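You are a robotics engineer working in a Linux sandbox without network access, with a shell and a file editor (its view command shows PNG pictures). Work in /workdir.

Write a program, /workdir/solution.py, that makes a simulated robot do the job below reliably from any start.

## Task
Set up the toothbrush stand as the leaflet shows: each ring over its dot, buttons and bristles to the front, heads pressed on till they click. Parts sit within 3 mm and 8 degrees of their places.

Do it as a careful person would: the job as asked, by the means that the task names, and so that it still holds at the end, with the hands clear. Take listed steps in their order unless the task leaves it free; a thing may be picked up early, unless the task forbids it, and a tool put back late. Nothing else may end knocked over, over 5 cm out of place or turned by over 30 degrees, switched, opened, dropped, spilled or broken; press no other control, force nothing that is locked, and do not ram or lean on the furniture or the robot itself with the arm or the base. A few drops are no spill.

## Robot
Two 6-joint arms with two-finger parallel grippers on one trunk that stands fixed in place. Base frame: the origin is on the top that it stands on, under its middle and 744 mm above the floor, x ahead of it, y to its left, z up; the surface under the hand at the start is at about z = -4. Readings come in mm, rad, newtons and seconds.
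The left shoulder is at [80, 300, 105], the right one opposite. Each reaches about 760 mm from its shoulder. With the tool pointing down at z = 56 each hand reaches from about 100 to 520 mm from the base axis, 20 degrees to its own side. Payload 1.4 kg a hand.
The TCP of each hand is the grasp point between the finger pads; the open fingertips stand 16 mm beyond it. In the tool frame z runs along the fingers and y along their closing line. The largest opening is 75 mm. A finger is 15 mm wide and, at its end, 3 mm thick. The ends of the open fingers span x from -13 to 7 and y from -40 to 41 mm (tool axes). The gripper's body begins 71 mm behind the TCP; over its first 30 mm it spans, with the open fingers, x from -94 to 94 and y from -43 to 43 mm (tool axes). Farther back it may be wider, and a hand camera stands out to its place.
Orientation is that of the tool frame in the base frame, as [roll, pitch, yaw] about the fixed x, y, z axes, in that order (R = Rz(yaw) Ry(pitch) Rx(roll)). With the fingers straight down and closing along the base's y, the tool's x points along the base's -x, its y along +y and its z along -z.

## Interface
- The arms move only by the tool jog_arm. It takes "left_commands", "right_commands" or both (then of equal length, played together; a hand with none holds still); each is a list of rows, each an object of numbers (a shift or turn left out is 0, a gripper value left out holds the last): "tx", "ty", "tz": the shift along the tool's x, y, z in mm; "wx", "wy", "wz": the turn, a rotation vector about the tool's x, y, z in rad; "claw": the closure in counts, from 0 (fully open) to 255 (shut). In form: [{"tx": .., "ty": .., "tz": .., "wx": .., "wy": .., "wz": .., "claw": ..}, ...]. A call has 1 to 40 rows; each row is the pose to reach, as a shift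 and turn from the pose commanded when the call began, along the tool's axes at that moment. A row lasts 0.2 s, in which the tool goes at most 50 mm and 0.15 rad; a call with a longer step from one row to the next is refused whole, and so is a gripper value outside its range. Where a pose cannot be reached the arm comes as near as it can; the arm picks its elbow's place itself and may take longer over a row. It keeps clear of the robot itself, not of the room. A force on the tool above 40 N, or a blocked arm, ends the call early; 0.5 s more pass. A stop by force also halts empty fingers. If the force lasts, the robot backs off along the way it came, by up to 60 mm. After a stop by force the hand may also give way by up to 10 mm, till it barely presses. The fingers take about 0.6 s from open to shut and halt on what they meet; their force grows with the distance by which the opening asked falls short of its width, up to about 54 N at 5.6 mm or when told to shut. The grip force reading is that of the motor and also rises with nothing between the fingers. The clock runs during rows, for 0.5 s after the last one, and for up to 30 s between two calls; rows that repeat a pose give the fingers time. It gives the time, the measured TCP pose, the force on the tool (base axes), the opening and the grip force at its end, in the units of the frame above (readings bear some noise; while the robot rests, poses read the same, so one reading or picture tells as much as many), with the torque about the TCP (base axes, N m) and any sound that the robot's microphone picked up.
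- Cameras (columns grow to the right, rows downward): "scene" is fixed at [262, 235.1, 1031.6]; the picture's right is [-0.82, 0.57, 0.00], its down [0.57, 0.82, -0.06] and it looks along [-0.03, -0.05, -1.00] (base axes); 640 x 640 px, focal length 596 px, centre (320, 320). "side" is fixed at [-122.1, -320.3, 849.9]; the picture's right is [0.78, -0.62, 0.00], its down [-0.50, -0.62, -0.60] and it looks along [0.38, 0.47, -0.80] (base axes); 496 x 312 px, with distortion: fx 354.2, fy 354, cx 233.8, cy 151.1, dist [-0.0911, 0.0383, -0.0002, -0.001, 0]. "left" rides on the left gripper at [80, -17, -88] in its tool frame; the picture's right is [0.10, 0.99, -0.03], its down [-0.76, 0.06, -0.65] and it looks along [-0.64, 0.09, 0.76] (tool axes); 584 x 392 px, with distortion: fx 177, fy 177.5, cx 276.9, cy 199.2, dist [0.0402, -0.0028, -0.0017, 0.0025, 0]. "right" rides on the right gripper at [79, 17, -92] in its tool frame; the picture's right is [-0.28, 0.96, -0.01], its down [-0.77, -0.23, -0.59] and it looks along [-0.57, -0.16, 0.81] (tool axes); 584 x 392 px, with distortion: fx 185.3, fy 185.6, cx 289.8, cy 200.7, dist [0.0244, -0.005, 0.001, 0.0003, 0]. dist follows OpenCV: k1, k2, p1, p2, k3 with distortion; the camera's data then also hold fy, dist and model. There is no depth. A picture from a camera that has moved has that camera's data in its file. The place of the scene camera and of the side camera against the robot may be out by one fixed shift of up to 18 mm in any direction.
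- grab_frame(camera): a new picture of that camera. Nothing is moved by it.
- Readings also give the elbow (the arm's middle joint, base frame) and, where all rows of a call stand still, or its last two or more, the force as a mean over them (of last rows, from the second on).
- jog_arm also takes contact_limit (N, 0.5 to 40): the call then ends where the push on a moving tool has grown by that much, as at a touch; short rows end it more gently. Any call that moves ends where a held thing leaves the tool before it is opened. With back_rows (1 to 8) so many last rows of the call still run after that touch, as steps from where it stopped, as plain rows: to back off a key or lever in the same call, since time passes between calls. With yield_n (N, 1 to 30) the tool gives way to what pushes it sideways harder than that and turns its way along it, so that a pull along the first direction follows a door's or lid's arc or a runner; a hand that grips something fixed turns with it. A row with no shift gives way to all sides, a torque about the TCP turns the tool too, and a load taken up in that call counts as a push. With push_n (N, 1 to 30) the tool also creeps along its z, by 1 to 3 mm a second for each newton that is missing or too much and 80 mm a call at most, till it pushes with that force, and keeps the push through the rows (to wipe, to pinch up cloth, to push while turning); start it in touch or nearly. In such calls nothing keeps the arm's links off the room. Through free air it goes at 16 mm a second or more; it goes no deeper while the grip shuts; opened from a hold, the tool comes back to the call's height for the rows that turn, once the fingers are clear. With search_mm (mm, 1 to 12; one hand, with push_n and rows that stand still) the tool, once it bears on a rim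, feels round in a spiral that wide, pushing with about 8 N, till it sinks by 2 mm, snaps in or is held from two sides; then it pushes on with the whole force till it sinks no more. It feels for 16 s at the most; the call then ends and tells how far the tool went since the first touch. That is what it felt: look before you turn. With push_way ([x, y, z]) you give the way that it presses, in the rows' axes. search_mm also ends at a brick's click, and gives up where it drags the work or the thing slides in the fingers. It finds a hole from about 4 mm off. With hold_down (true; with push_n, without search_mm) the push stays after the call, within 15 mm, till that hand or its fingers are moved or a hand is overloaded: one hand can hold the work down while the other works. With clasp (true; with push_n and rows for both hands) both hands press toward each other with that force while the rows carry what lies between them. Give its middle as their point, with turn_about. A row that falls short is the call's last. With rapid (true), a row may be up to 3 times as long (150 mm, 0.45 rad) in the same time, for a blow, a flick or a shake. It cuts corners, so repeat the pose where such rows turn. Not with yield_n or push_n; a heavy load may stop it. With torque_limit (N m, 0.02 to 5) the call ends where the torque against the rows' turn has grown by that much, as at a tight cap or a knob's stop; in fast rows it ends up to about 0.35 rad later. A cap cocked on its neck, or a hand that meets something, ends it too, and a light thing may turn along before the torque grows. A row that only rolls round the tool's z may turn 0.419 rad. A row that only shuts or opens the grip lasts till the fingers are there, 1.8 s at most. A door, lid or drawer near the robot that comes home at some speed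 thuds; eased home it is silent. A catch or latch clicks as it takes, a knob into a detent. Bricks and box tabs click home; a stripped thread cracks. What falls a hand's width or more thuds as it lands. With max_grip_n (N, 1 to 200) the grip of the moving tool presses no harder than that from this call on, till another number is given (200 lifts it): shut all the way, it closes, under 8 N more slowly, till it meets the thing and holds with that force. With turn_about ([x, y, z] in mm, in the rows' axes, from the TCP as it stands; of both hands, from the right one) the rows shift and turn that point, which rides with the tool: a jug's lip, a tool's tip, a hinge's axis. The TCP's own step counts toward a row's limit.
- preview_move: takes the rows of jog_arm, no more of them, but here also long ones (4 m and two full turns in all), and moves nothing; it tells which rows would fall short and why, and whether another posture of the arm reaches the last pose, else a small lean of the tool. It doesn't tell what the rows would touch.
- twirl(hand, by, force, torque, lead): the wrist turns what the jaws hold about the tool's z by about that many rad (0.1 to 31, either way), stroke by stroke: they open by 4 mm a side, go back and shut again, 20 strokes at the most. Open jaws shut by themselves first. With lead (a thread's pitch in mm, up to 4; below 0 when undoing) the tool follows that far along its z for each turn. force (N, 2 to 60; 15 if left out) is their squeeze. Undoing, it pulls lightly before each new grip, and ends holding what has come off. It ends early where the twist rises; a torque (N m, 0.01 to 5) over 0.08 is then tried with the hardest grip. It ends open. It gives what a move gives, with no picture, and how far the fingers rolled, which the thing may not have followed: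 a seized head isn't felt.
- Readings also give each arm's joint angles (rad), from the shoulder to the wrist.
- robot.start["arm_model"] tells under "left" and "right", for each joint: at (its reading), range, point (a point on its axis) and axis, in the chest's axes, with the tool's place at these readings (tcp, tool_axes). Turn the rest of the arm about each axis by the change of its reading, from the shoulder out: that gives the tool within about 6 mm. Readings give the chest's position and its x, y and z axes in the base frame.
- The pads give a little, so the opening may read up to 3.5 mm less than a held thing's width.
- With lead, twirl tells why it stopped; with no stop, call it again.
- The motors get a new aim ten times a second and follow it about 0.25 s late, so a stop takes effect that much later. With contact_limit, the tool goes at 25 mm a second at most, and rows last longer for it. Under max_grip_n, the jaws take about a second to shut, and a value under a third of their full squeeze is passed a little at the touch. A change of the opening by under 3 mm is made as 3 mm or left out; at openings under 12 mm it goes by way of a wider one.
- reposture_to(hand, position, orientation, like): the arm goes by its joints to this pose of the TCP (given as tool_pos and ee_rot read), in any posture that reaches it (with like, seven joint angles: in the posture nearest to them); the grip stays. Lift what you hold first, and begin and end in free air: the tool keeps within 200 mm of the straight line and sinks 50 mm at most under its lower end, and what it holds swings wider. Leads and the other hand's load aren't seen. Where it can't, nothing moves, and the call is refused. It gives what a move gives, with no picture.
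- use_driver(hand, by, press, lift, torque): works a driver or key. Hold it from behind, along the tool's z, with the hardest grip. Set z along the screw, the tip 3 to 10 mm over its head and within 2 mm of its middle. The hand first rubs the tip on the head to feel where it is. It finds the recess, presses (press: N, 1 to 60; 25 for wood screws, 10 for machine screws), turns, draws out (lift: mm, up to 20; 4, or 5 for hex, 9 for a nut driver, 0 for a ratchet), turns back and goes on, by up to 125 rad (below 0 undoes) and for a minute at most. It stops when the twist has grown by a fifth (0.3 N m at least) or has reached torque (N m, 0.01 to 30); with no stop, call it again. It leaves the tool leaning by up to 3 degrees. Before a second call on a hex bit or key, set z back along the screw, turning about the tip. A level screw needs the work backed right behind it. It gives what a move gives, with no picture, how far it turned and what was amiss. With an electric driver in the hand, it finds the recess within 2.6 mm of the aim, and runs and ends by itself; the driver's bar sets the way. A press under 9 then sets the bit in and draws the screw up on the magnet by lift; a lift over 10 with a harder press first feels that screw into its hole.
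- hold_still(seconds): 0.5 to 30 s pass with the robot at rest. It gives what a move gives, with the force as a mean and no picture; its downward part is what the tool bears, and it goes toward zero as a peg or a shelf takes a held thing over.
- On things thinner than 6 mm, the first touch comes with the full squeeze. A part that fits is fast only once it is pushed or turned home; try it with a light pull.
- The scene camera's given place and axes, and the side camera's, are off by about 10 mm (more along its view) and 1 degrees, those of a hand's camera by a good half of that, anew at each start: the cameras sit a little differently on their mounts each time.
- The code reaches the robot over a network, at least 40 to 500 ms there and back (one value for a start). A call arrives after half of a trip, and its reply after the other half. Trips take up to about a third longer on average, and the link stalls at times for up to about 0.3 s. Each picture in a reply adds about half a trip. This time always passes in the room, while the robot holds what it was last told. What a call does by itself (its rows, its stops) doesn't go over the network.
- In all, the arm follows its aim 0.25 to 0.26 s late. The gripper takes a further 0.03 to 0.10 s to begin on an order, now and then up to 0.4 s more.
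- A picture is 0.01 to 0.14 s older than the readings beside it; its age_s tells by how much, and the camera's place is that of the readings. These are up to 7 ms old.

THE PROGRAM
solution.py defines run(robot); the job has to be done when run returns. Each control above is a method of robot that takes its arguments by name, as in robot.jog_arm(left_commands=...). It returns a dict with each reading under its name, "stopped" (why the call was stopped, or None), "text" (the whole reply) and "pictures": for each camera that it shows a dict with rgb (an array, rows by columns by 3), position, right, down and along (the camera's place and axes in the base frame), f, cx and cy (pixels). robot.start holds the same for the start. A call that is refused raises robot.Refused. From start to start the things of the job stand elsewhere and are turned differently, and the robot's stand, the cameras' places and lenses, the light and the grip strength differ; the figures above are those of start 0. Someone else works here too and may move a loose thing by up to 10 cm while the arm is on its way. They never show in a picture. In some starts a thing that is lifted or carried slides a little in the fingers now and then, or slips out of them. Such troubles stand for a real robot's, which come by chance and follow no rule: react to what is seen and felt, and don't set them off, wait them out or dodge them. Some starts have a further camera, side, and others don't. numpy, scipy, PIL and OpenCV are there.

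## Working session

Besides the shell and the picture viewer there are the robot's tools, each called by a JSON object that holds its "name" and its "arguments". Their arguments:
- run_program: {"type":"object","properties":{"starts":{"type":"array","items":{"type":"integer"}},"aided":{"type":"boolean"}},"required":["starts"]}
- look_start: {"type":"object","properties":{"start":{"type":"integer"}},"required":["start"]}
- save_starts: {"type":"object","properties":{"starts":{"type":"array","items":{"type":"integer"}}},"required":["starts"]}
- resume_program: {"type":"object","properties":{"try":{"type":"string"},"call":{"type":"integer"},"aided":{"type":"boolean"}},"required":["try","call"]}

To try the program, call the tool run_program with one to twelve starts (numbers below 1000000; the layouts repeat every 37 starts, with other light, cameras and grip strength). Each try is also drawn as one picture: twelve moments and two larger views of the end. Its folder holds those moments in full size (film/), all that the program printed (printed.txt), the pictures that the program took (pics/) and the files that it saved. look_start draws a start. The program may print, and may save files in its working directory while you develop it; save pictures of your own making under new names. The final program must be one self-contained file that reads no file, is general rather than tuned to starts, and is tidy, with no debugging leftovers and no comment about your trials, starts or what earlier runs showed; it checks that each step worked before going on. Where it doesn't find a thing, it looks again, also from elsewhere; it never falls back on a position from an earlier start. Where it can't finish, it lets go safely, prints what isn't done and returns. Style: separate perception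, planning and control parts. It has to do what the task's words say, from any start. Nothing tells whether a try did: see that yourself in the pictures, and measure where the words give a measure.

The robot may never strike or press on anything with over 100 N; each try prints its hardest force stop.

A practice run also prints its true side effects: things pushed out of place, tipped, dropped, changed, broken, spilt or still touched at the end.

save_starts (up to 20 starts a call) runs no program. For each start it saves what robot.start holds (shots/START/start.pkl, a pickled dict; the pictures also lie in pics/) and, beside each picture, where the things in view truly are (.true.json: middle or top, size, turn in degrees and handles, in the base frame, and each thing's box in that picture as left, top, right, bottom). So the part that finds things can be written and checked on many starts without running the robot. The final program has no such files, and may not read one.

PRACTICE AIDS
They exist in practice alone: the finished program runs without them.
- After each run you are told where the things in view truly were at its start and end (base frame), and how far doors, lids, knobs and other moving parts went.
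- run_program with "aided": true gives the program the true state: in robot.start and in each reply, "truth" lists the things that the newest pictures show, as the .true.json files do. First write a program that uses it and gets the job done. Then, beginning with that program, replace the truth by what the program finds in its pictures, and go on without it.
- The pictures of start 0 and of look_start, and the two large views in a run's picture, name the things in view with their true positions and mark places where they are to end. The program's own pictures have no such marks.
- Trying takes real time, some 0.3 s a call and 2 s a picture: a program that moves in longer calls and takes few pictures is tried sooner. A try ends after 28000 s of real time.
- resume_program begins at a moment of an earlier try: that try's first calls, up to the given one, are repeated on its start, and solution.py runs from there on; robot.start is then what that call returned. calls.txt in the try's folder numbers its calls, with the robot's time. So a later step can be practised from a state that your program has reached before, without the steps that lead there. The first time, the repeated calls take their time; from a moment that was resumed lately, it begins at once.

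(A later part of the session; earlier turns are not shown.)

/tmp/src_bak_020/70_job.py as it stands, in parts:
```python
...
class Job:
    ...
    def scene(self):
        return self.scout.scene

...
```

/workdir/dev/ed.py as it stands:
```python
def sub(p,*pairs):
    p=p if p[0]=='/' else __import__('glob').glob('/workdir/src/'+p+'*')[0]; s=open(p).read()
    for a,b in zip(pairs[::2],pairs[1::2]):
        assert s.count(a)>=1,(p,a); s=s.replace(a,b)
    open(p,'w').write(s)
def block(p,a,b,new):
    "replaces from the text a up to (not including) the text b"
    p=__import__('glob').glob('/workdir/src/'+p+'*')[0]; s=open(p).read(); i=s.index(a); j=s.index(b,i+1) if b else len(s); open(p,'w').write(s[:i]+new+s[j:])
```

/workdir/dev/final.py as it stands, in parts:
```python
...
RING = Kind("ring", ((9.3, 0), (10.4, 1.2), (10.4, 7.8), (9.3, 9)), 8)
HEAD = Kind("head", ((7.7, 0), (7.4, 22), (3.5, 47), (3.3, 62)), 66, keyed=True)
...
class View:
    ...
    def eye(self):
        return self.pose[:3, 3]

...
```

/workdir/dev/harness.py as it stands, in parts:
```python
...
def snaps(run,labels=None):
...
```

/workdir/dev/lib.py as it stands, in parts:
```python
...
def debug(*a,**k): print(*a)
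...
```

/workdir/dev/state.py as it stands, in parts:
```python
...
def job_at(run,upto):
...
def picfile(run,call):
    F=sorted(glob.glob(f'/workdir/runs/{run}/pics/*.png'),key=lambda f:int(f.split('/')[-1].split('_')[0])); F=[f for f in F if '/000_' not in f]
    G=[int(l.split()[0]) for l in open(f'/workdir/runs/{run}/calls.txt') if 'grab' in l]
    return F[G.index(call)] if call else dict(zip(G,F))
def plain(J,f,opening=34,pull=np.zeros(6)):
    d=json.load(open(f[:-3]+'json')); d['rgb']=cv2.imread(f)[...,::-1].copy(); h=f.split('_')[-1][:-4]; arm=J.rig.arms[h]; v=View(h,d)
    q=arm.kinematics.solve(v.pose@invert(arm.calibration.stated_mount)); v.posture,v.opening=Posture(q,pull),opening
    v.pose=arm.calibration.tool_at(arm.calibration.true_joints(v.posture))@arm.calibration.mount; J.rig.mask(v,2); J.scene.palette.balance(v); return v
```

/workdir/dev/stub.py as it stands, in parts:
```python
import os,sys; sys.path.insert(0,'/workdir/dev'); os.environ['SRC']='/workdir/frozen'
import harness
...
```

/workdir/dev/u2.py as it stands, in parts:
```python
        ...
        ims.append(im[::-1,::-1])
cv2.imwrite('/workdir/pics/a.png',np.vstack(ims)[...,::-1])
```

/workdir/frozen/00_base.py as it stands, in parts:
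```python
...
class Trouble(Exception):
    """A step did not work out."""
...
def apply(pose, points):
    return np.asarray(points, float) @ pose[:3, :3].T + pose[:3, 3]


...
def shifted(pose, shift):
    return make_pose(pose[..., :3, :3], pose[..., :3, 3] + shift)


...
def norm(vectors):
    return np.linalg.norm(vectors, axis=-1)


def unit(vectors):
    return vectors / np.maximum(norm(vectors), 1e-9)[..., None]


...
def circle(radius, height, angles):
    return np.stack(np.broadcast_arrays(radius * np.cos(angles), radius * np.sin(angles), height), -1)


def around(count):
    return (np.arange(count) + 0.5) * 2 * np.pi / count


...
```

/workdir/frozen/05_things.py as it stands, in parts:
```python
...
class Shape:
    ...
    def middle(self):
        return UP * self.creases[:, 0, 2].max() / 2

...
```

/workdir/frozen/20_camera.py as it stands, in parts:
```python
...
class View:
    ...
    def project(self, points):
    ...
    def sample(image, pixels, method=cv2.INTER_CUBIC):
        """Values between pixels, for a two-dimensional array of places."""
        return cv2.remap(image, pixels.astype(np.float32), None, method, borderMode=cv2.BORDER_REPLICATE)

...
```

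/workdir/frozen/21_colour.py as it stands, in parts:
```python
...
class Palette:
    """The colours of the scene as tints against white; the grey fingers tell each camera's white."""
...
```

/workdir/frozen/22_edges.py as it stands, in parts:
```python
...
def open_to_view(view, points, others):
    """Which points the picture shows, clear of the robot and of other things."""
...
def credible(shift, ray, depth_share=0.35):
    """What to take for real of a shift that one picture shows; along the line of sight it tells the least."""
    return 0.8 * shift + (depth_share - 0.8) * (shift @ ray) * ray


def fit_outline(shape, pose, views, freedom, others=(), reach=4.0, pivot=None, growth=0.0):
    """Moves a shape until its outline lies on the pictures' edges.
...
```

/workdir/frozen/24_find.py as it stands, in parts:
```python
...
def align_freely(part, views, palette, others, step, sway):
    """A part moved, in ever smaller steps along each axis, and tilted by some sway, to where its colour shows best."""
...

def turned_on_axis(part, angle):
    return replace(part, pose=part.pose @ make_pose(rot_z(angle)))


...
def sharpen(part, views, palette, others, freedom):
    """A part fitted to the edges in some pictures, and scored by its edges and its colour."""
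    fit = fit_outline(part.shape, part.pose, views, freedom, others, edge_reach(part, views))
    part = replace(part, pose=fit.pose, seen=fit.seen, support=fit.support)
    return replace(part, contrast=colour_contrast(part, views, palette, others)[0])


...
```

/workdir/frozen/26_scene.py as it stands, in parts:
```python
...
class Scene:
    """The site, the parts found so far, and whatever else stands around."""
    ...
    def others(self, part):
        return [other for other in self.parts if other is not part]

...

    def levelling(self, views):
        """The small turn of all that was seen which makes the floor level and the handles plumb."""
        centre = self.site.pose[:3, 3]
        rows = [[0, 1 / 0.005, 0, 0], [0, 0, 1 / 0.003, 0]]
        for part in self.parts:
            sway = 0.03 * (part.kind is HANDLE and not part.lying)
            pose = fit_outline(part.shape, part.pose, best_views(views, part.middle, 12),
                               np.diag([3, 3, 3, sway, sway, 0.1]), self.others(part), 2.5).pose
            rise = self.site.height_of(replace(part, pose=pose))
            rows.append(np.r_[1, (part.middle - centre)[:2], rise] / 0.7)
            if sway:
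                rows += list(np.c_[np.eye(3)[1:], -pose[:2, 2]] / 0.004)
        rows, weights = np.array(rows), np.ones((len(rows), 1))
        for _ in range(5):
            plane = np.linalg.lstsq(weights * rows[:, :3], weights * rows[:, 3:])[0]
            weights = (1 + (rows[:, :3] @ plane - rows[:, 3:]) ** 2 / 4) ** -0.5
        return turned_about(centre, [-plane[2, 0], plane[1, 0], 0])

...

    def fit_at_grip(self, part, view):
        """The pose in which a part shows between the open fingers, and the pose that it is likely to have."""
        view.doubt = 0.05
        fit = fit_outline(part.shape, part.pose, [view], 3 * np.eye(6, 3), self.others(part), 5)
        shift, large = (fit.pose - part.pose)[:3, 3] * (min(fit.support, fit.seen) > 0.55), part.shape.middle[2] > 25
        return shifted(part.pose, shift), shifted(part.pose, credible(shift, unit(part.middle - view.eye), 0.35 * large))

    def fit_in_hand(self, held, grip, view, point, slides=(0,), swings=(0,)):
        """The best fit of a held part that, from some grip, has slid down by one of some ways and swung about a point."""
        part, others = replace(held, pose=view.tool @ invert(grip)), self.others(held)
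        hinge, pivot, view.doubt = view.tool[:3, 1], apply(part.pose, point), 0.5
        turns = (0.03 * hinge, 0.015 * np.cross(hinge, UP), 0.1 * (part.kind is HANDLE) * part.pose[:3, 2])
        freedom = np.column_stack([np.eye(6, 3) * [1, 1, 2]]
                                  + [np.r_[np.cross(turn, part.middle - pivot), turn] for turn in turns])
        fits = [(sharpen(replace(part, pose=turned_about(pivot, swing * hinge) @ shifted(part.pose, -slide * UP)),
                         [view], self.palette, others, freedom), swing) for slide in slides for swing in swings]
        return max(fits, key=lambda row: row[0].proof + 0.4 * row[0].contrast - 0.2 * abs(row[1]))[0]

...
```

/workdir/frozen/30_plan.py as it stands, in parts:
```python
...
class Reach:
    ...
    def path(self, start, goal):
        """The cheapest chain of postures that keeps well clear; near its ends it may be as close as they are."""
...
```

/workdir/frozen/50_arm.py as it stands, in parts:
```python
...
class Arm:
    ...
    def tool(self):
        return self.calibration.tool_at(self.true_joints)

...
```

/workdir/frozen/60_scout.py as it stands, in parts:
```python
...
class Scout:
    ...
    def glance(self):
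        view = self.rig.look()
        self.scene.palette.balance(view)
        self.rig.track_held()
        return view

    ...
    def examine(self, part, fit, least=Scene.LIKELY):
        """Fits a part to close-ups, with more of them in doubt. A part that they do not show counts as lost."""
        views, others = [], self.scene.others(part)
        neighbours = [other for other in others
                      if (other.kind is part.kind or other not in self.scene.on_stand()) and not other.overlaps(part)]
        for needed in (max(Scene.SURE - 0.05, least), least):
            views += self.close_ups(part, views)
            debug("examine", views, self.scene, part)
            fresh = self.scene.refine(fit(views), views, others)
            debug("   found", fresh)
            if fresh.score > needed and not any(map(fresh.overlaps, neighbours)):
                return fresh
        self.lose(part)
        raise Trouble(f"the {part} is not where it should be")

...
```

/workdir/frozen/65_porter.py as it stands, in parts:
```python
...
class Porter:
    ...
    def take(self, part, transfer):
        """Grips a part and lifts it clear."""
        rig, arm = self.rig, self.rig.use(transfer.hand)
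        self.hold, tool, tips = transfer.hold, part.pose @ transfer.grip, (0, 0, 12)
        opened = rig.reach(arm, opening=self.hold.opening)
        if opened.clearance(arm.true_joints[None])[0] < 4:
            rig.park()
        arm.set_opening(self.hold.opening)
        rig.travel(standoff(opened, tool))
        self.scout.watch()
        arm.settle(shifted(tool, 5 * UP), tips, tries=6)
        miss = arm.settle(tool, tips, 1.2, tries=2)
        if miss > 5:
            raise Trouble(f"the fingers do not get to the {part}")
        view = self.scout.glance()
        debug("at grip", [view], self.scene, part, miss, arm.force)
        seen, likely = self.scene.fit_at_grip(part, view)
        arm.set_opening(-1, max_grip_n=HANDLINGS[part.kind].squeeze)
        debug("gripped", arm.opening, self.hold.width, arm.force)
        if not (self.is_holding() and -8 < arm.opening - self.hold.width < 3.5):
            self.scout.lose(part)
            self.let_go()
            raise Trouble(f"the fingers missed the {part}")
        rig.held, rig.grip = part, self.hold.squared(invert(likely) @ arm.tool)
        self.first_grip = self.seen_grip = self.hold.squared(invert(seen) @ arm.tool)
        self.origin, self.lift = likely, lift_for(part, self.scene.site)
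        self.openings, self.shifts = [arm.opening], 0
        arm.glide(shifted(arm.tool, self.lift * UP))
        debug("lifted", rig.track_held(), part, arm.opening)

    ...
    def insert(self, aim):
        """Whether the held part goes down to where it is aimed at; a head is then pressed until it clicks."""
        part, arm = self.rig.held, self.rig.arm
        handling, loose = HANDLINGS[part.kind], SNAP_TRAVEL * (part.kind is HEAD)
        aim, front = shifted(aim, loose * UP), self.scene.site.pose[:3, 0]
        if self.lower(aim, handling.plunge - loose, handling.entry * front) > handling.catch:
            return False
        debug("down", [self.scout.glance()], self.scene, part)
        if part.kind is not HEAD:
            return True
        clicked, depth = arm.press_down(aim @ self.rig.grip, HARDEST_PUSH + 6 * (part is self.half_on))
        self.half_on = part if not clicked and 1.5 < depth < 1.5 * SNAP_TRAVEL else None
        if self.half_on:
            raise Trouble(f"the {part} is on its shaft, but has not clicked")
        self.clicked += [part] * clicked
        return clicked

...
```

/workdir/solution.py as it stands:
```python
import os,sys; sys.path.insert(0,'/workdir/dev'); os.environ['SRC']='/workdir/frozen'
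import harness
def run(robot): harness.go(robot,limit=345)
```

```bash
cd /workdir/dev && cat ../src/21_colour.py ed.py; sed -n 1,185p ../src/30_plan.py
```

```text
# ======================================================================================
# Perception: colours
# ======================================================================================

def tint(rgb):
    """Colours as log red over green, log blue over green, and a tenth of the log brightness."""
    red, green, blue = np.moveaxis(np.log(np.asarray(rgb, np.float32) + 3), -1, 0)
    return np.stack([red - green, blue - green, 0.1 * green], -1)


class Palette:
    """The colours of the scene as tints against white; the grey fingers tell each camera's white."""

    DOT_COLOURS = ("pink", "teal", "yellow")
    STRESS = np.array([1, 1, 2.5], np.float32)
    FINGER = (0.07, -0.08, -0.137)
    USUAL = {"pink": (0.52, 0.18, -0.05), "teal": (-0.8, 0.02, -0.04), "yellow": (0.15, -1.0, -0.01),
             "blue": (-0.3, 0.24, -0.09), "mint": (-0.12, -0.17, -0.05), "white": (0.04, -0.04, -0.02),
             "dark": (0.04, -0.04, -0.17), "board": (0.2, -0.15, -0.05), "table": (0.13, -0.3, -0.01)}

    def __init__(self, views, shapes):
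        self.colours = {name: np.array(value, np.float32) for name, value in self.USUAL.items()}
        self.white = {}
        for hand in HANDS:
            greys = []
            for view in (view for view in views if view.name == hand):
                fingers = shapes[hand].hand(view.tool, view.opening)[:6]
                mask = view.outline_mask([apply(pose, hull.rim) for hull, pose in fingers])
                greys.append(np.median(tint(view.rgb[ndimage.binary_erosion(mask, iterations=8)]), 0))
            self.white[hand] = (np.median(greys, 0) - self.FINGER).astype(np.float32)

    def balance(self, view):
        view.white = tuple(self.white[view.name])

    def likeness(self, name, tints):
        """From 0 to 1: how much nearer tints are to one colour than to any other."""
        own = self.colours[name]
        rivals = np.array([value for other, value in self.colours.items() if other != name])
        gaps = own - rivals
        leads = (tints @ gaps.T - ((own + rivals) / 2 * gaps).sum(1)) / (gaps ** 2).sum(1)
        return np.clip(0.5 + 2.5 * leads.min(-1), 0, 1)

    def name_dots(self, steps):
        """The colours of the stand's dots, going by the steps in tint from the plate to them; none if they do not fit."""
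        def agreement(names):
            usual = np.array([self.USUAL[name] for name in names]) - self.USUAL["white"]
            return ((steps * unit(usual)).sum(1) / (norm(steps) + 0.08)).min()

        names = max(itertools.permutations(self.DOT_COLOURS), key=agreement)
        return list(names) if agreement(names) > 0.5 else None

    def contrast(self, name, inside, outside):
        """From 0 to 1: how well the step from a background to a patch leads toward a colour.

        The colour may be seen in plain light, or in shade and tinged by the board.
        """
        step, best = (inside - outside) * self.STRESS, 0
        for light in (0, self.colours["board"] * np.float32([0.6, 0.6, 0.7])):
            way = (self.colours[name] + light - outside) * self.STRESS
            length = (way ** 2).sum(-1) + 0.003
            progress = (step * way).sum(-1) / length
            stray = ((step - progress[..., None] * way) ** 2 / self.STRESS).sum(-1)
            straight = np.exp(-0.5 * stray / (0.002 + 0.12 * length * progress ** 2))
            best = np.maximum(best, np.clip(np.minimum(progress / 0.5, 2.6 - progress), 0, 1) * straight)
        return best


def level_grid(low, high, step, height):
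    """A grid of points on a level, indexed by x and y."""
    x, y = np.meshgrid(np.arange(low[0], high[0], step), np.arange(low[1], high[1], step), indexing="ij")
    return np.stack([x, y, np.full(x.shape, height)], -1).astype(float)


def common_tints(views, points):
    """The median tint that the pictures show at each point of a grid, and how many show it."""
    layers = np.full((len(views),) + points.shape, np.inf, np.float32)
    for layer, view in zip(layers, views):
        pixels, sight = view.project(points), view.eye - points
        seen = view.shows(pixels) & (sight[..., 2] > 0.25 * norm(sight)) & (norm(sight) < 3 * view.focal[0])
        layer[seen] = view.sample(view.tints, pixels, cv2.INTER_LINEAR)[seen]
    counts = np.isfinite(layers[..., 0]).sum(0)
    layers.sort(0)
    middle = [np.take_along_axis(layers, index[None, ..., None], 0)[0] for index in ((counts - 1) // 2, counts // 2)]
    return np.nan_to_num((middle[0] + middle[1]) / 2, posinf=0.0), counts
def sub(p,*pairs):
    p=p if p[0]=='/' else __import__('glob').glob('/workdir/src/'+p+'*')[0]; s=open(p).read()
    for a,b in zip(pairs[::2],pairs[1::2]):
        assert s.count(a)>=1,(p,a); s=s.replace(a,b)
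    open(p,'w').write(s)
def block(p,a,b,new):
    "replaces from the text a up to (not including) the text b"
    p=__import__('glob').glob('/workdir/src/'+p+'*')[0]; s=open(p).read(); i=s.index(a); j=s.index(b,i+1) if b else len(s); open(p,'w').write(s[:i]+new+s[j:])


# ======================================================================================
# Planning: free room, paths and viewpoints
# ======================================================================================

READY, ASIDE = np.array([0, -0.6, 1.7, 1.3, 0, 0]), np.array([1.3, -0.6, 1.7, 1.3, 0, 0])
MIRRORS = {"left": np.ones(6), "right": np.array([-1, 1, 1, 1, -1, -1])}
TOUR = np.array([(0, -0.1, 1.4, 1.3, 0, 0), (-0.4, -0.5, 1.7, 1.4, 0, 0), (-1, -0.2, 1.6, 1.3, -0.4, 0.6),
                 (-0.9, -0.3, 1.9, 1.3, -1, 1.7), (-0.4, -0.2, 1.7, 1.3, -0.6, 1.3), (-0.2, -0.4, 1.7, 1.3, -0.3, 0.9),
                 (0, -0.1, 1.45, 1.3, 0.6, 1.1), (0.2, -0.7, 1.9, 1.3, 0.9, 0.1), (-0.9, 0, 1.35, 1.2, 0, 0),
                 (-0.6, 0.2, 1.2, 1.3, 0.3, -0.8), (-0.2, -0.1, 1.7, 1.4, 0.9, -0.8), (0, -0.5, 1.95, 1.3, 0.7, -1.5),
                 (0.2, -0.2, 1.8, 1.3, 0.8, -1.8), (0.2, -0.3, 1.7, 1.3, 0.3, -0.9)])
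SIDE_TOUR = np.array([(1.1, -0.6, 2.05, 1.3, 1, -1.7), (0.7, -0.1, 1.6, 1.3, 0.5, -0.8),
                      (1.5, -0.1, 1.7, 1.3, 0.7, -1.3), (1.2, -0.4, 1.7, 1.3, 0.2, -1)])


class Terrain:
    """The heights of all that stands around, grown by several margins."""

    STEP, LOW, HIGH = 2.0, np.array([-400, -1050]), np.array([900, 1050])
    MARGINS = np.array([0, 2, 4, 6, 8, 12, 16, 22])
    TALL = 2000

    def __init__(self, scene):
        self.scene = scene
        site, ground = scene.site, level_grid(self.LOW, self.HIGH, self.STEP, 0)
        self.floor, walled, unknown = (np.float32([measure(row) for row in ground])
                                       for measure in (site.floor, site.walled, site.unknown_heights))
        at_home = (abs(ground[..., 1]) < 440) & (ground[..., 0] < 440)
        self.fixed = np.float32(np.where(walled * ~at_home, self.TALL, self.floor + unknown))
        robot = [(circle(radius, 0, around(16)), top) for radius, top in ((58, 50), (36, 105), (30, self.TALL))]
        for foot in ((60, 300, 0), (60, -300, 0)):
            robot += [(foot + circle(1, 0, around(4)) * [57, 150, 0], 5), (foot + circle(40, 0, around(16)), 120)]
        self.fixed = np.maximum(self.fixed, self.paint(robot + scene.clutter))
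        self.layers = None

    def paint(self, slabs):
        heights = np.full(self.floor.shape, -self.TALL, np.float32)
        for outline, top in sorted(slabs, key=lambda slab: slab[1]):
            cells = np.int32(16 * (outline[:, :2] - self.LOW) / self.STEP)[:, ::-1].copy()
            cv2.fillConvexPoly(heights, cv2.convexHull(cells), float(top), shift=4)
        return heights

    def with_things(self, parts, clouds=()):
        """The terrain with the stand, some parts and some convex clouds of points on it."""
        site = self.scene.site
        clouds = list(clouds) + [apply(site.pose, site.shape.creases[:, 0] - 4 * UP)]
        for spots, size in ((SOCKETS, SOCKET_SIZE), (CUP_SEATS, CUP_SEAT_SIZE)):
            clouds += list(apply(site.pose, site.scale * (spots[:, None] + circle(*size, around(16)))))
        for part in parts:
            clouds += list(apply(part.pose, part.shape.rims()))
        terrain = copy.copy(self)
        heights = np.maximum(self.fixed, self.paint([(cloud, cloud[:, 2].max() + 1) for cloud in clouds]))
        layers = []
        for margin in range(2, self.MARGINS[-1] + 1, 2):
            brush = cv2.MORPH_RECT if margin % 4 == 0 else cv2.MORPH_CROSS
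            heights = cv2.dilate(heights, cv2.getStructuringElement(brush, (3, 3)))
            if margin in self.MARGINS:
                layers.append(heights.ravel() + margin)
        terrain.layers = np.array(layers)
        return terrain

    def cells(self, points):
        index = np.clip(np.rint((points[..., :2] - np.float32(self.LOW)) / self.STEP).astype(np.int32),
                        0, np.int32(self.floor.shape) - 1)
        return index[..., 0] * self.floor.shape[1] + index[..., 1]

    def buries(self, part):
        """Whether a part would lie largely inside something else."""
        axis = apply(part.pose, part.shape.discs[:, :3])
        return (axis[:, 2] < self.fixed.ravel()[self.cells(axis)]).mean() > 0.3

    def bears(self, part):
        """Whether a part would rest on level floor, well clear of all else."""
        rims = apply(part.pose, part.shape.rims())
        return self.room(rims)[0].min() >= 16 and np.ptp(self.floor.ravel()[self.cells(rims)]) < 1

    def room(self, clouds):
        """For each cloud of points, the margin that it keeps from things and its height over the floor."""
        cells, heights = self.cells(clouds), clouds[..., 2]
        close = heights <= self.layers[-1][cells]
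        passed = np.full(cells.shape, len(self.layers), np.int8)
        passed[close] = (heights[close] > self.layers[:, cells[close]]).sum(0)
        return self.MARGINS[passed.min(1)], (heights - self.floor.ravel()[cells]).min(1)


@dataclass
class Reach:
    """What one arm can do in a terrain, with a given opening and load. The load is a cloud in the tool's frame."""
    calibration: ArmCalibration
    shape: ArmShape
    terrain: Terrain
    opening: float
    load: np.ndarray = None

    LEVERS = np.array([380, 330, 330, 220, 170, 100])
    BODY_GAP = 17.0

    @property
    def kinematics(self):
        return self.calibration.kinematics

    def room(self, joints):
        """For each posture: the margin from things, the height over the floor and the spare gap to the robot itself."""
        margins, heights, gaps = np.zeros((3, len(joints)))
        in_reach, joints = self.calibration.slack(joints) > 0, np.nan_to_num(joints)
        for first in range(0, len(joints), 200):
            batch = slice(first, first + 200)
            tools = self.calibration.tool_at(joints[batch])
            hand, links = self.shape.skin(joints[batch], tools, self.opening)
            motor = self.calibration.motor_joints(joints[batch])
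            gaps[batch] = self.shape.gap_to_body(motor, unapply(tools[0], hand[0, ::5])) - self.BODY_GAP
            load = [] if self.load is None else [apply_all(tools, self.load)]
            margins[batch], heights[batch] = self.terrain.room(np.concatenate([hand, links] + load, 1))
        return np.array([np.where(in_reach, margins, -50), heights, gaps])

    def clearance(self, joints):
        return self.room(joints).min(0)

    def strain(self, joints, push):
        """How badly the motors would run out of room in some postures, if the tool had to bear down there."""
        wound = joints - self.kinematics.bearing(joints, push) / self.kinematics.STIFFNESS
        return 0.2 * np.maximum(5 - self.room(wound)[2], 0) + 40 * np.maximum(0.04 - self.calibration.slack(wound), 0)

    def travel(self, first, second):
        return norm((first - second) * self.LEVERS)

    def detours(self, joints):
        """Postures above a posture, with the hand tipped outward as its height needs."""
        tool, outward = self.calibration.tool_at(joints), circle(1, 0, joints[0])
        moves = list(itertools.product((40, 90, 150, 220), (0, 0.3, 0.6), (0, -70))) + [(20, 0, 50), (70, 0, 70)]
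        poses = [shifted(turned_about(tool[:3, 3], tip * np.cross(outward, UP)) @ tool, rise * UP + out * outward)
                 for rise, tip, out in moves]
        return np.vstack([self.calibration.joints_for(np.array(poses)), np.r_[joints[0], READY[1:]]])

    def sidesteps(self, joints):
        """Postures all around a posture, and hardly higher."""
        steps = circle(np.array([[60], [140]]), 10, around(8)).reshape(-1, 3)
        return self.calibration.joints_for(shifted(self.calibration.tool_at(joints), steps))

    def edge_costs(self, nodes):
        """The costs of going between postures; a load is best carried low."""
        costs = self.travel(nodes[:, None], nodes) + 40
        if self.load is None:
            return costs
        heights = apply_all(self.calibration.tool_at(nodes), self.load)[..., 2].min(1).clip(0)
        return costs * (1 + (heights[:, None] + heights) / 120)

    def path(self, start, goal):
        """The cheapest chain of postures that keeps well clear; near its ends it may be as close as they are."""
        if self.calibration.slack(goal) <= 0:
            raise Trouble("the goal is out of reach")
        scattered = CHANCE.uniform([0, -0.9, 0.8, 0.4, -0.8, -1.5], [1, 0.5, 2.2, 1.45, 0.8, 1.5], (30, 6))
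        scattered[:, 0] = start[0] + scattered[:, 0] * (goal[0] - start[0])
        stops = np.vstack([*map(self.detours, (start, goal, (start + goal) / 2)), *map(self.sidesteps, (start, goal)),
                           scattered])
        stops = stops[self.calibration.slack(stops) > 0.04]
        ends = np.array([start, goal])
        least = self.room(ends) - [[3], [3], [1]]
        least[0] -= 10 * (least[0] <= -3)

        def is_clear(joints, gain):
            needed = (least[:, None] + gain * self.travel(joints[:, None], ends)).min(2)
            return (self.room(joints) >= np.minimum(needed, min(1, 5 * gain) * np.array([[22], [22], [10]]))).all(0)

        for gain in (0.2, 0.08, 0.03):
            nodes = np.vstack([ends, stops[is_clear(stops, gain)]])
            costs, checked = self.edge_costs(nodes), set()
            for _ in range(700):
                parents = dijkstra(costs, indices=1, return_predecessors=True)[1]
                if parents[0] < 0:
                    break
                chain = [0]
                while chain[-1] != 1:
                    chain.append(parents[chain[-1]])
                for a, b in (pair for pair in itertools.pairwise(chain) if pair not in checked):
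                    if not is_clear(np.linspace(nodes[a], nodes[b], int(costs[a, b] / 10)), gain).all():
                        costs[a, b] = costs[b, a] = np.inf
                        break
                    checked.add((a, b))
                else:
                    return nodes[chain[1:]]
        raise Trouble("there is no clear way for the arm")
```

```bash
cd /workdir/dev && cat > u10.py <<'EOF'
from state import *
lib.debug=lambda *a:None
def share(S,ring,v):
    ring=sharpen(ring,[v],S.palette,[],np.eye(6,3))
    pts=ring.shape.scale*np.array([circle(0,np.linspace(9,12,12),0),circle(7.5,9,around(12))])
    core,face=np.median(v.sample(v.tints,v.project(apply(ring.pose,pts))),1)[:,:2]-S.palette.colours['white'][:2]
    return core@face/(face@face), unit(v.eye-ring.middle)[2]
rows=[]
for run in sorted(glob.glob('/workdir/runs/03[0127]_*')):
    run=os.path.basename(run)
    for label,n,V,S,p,T in snaps(run,('down','hover')):
        if p.kind is RING: rows.append((label,p.colour,*share(S,p,V[0]),run,n))
for l in('down','hover'):
    for c in Palette.DOT_COLOURS:
        r=sorted((round(float(x[2]),2),round(float(x[3]),2)) for x in rows if x[:2]==(l,c)); print(l,c,len(r),r[-6:] if l=='down' else r[:8])
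EOF
python u10.py
```

```text
down pink 22 [(0.07, 0.56), (0.07, 0.59), (0.08, 0.53), (0.08, 0.55), (0.08, 0.65), (0.1, 0.6)]
down teal 24 [(0.13, 0.59), (0.14, 0.52), (0.14, 0.59), (0.17, 0.55), (0.17, 0.93), (0.2, 0.56)]
down yellow 24 [(0.06, 0.55), (0.07, 0.55), (0.09, 0.57), (0.1, 0.45), (0.17, 0.56), (0.29, 0.5)]
hover pink 22 [(1.14, 0.65), (1.2, 0.56), (1.25, 0.67), (1.26, 0.59), (1.27, 0.56), (1.3, 0.6), (1.32, 0.57), (1.34, 0.56)]
hover teal 24 [(-0.34, 0.93), (0.05, 0.95), (0.09, 0.93), (0.11, 0.96), (1.52, 0.56), (1.59, 0.56), (1.63, 0.59), (1.65, 0.55)]
hover yellow 24 [(-0.01, 0.95), (0.0, 0.98), (1.65, 0.57), (1.7, 0.57), (1.71, 0.56), (1.76, 0.57), (1.78, 0.57), (1.81, 0.53)]
```

```bash
cd /workdir/dev && python - <<'EOF'
from ed import *
sub('24','''def turned_on_axis(part, angle):''','''def shows_shaft(ring, view, palette):
    """Whether a grey shaft, and not the ring's own inner wall, shows in its hole."""
    ring = sharpen(ring, [view], palette, (), np.eye(6, 3))
    points = ring.shape.scale * np.array([circle(0, np.linspace(9, 12, 12), 0), circle(7.5, 9, around(12))])
    tints = view.sample(view.tints, view.project(apply(ring.pose, points)))
    core, face = (np.median(tints, 1) - palette.colours["white"])[:, :2]
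    return core @ face < 0.7 * face @ face


def turned_on_axis(part, angle):''')
block('26','    def fit_at_grip','    def fit_in_hand','''    def fit_at_grip(self, part, view):
        """The pose in which a part shows between the open fingers and the pose that it is likely to have, if it is there."""
        view.doubt, others, ray = 0.05, self.others(part), unit(part.middle - view.eye)
        fit, aside = (fit_outline(part.shape, start.pose, [view], 3 * np.eye(6, 3), others, 5)
                      for start in (part, align_freely(part, [view], self.palette, others, (6, 6, 0), 0)))
        fit = aside if aside.support > fit.support + 0.1 and aside.seen > 0.8 * fit.seen else fit
        shift, large = (fit.pose - part.pose)[:3, 3] * (min(fit.support, fit.seen) > 0.55), part.shape.middle[2] > 25
        debug("   seen", fit.support, fit.seen, shift)
        if fit.seen > 0.55 and fit.support < 0.5 or abs(shift @ np.cross(ray, view.tool[:3, 1])) > 3 + large:
            return None
        return shifted(part.pose, shift), shifted(part.pose, credible(shift, ray, 0.35 * large))

''')
sub('26','''    def levelling(self, views):''','''    def agreed(self, fit, views, others):
        """Whether each of some pictures shows a part where all of them together put it."""
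        return all(sharpen(fit, [view], self.palette, others, np.eye(6, 3)).proof > 0.56 for view in views)

    def levelling(self, views):''')
sub('60','''        for needed in (max(Scene.SURE - 0.05, least), least):
''','''        for last in (False, True):
''','''            if fresh.score > needed and not any(map(fresh.overlaps, neighbours)):
''','''            plain = last or fresh.score > Scene.SURE - 0.05 and self.scene.agreed(fresh, views, others)
            if plain and fresh.score > least and not any(map(fresh.overlaps, neighbours)):
''')
sub('65','''        seen, likely = self.scene.fit_at_grip(part, view)
''','''        poses = self.scene.fit_at_grip(part, view)
        if poses is None:
            raise Trouble(f"the {part} is not between the fingers")
        seen, likely = poses
''','''        if part.kind is not HEAD:
            return True
''','''        if part.kind is not HEAD:
            return part.kind is not RING or shows_shaft(part, self.scout.glance(), self.scene.palette)
''')
EOF
cd ..; python dev/build.py; cd dev; python - <<'EOF'
import cv2,numpy as np,glob
F=sorted(glob.glob('/workdir/runs/033_start60/film/*')); print([f.split('/')[-1] for f in F])
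EOF
grep grab ../runs/033_start60/calls.txt | awk '{printf "%s:%d ",$1,$2}' | cut -c1-1500
```

```text
unused []
undefined []
lines 2886 long []
['00_0s.png', '01_72s.png', '02_244s.png', '03_512s.png', '04_944s.png', '05_1325s.png', '06_2084s.png', '07_2866s.png', '08_3553s.png', '09_4177s.png', '10_5155s.png', '11_5997s.png']
10:18 12:20 14:23 16:26 18:29 20:31 22:34 24:37 26:40 28:43 30:45 32:48 34:50 36:53 39:58 41:60 43:63 45:66 47:69 49:71 51:74 53:77 55:79 57:82 59:85 61:87 63:89 65:92 69:108 71:111 73:114 75:117 80:165 82:170 85:176 90:185 98:196 100:200 104:220 106:225 108:230 110:234 115:254 120:269 122:276 124:283 128:297 130:304 132:308 134:316 136:322 139:330 141:337 143:352 145:360 147:367 149:369 151:376 153:381 155:386 157:389 159:395 161:397 163:402 165:407 167:414 169:417 171:424 173:430 175:436 177:441 179:444 181:448 183:476 185:481 187:511 192:529 194:559 196:561 198:582 200:587 202:603 206:618 208:638 210:644 212:653 214:656 216:667 218:674 220:680 224:695 226:700 228:707 230:717 232:726 234:735 236:737 238:742 240:750 244:768 246:774 251:794 255:800 261:818 276:851 278:855 283:872 290:882 295:894 306:914 308:917 310:924 312:931 314:944 316:947 318:963 320:970 322:984 324:990 326:1008 328:1014 330:1028 332:1036 334:1041 336:1046 339:1071 341:1079 343:1093 345:1096 347:1109 349:1112 351:1130 353:1134 355:1152 357:1157 359:1161 361:1168 363:1180 366:1197 368:1203 370:1206 372:1218 374:1221 376:1239 378:1241 381:1257 383:1261 386:1281 388:1288 390:1302 392:1305 396:1321 398:1325 402:1345 404:1352 406:1354 408:1361 410:1373 412:1376 414:1391 416:1394 418:1407 420:1410 422:1432 424:1440 428:1456 430:1463 432:1470 434:1477 438:1497 440:1504 442:1521 444:1528 446:1543 448:1547 450:1561 452:1567 456:1581 458:1588 462:1614 464:1621 466:1651 468:1653 472:1667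 474:1672 478:1692 480:1699 4
```

```bash
cd /workdir/dev && cat > u11.py <<'EOF'
import os; os.environ['SRC']='/workdir/frozen'
from state import *
J=job_at('037_start60',79); S=J.scene; R='033_start60'
P=picfile(R,0); c=np.array([459,-53,35.]); ims=[]; L=[]
for n,f in P.items():
    if n<97 or n>520: continue
    v=plain(J,f,40)
    if open_to_view(v,c[None],()).all() and norm(v.eye-c)<330: L.append((n,int(norm(v.eye-c))))
    if n in(98,100,104,106,108,110,115,120,122,124,128,130):
        im=cv2.resize(v.rgb[::-1,::-1],None,fx=.75,fy=.75); cv2.putText(im,str(n),(5,15),0,.5,(0,255,0)); ims.append(im)
print(L)
cv2.imwrite('/workdir/pics/a.png',np.vstack([np.hstack(ims[i:i+3]) for i in range(0,12,3)])[...,::-1])
EOF
python u11.py
```

```text
calls 79 cpu 49 real 49 mem 298
[(100, 191), (104, 238), (106, 281), (124, 321), (128, 240), (130, 145), (132, 198), (134, 192), (136, 135), (139, 204), (141, 138), (151, 208), (165, 201), (167, 251), (175, 190), (177, 214), (179, 179), (181, 229), (185, 196), (208, 168), (210, 145), (212, 225), (214, 183), (224, 245), (226, 146), (228, 194), (230, 238), (232, 226), (234, 299), (238, 268), (240, 281), (278, 292), (283, 279), (310, 298), (316, 224), (326, 272), (328, 266), (334, 280), (336, 213), (351, 198), (353, 199), (355, 194), (357, 168), (359, 232), (361, 282), (410, 221), (412, 251), (420, 161), (432, 290), (442, 271), (493, 245), (495, 234), (497, 269), (499, 250), (501, 196), (503, 160), (505, 159), (507, 215), (509, 170), (513, 226), (515, 285), (517, 175)]
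```

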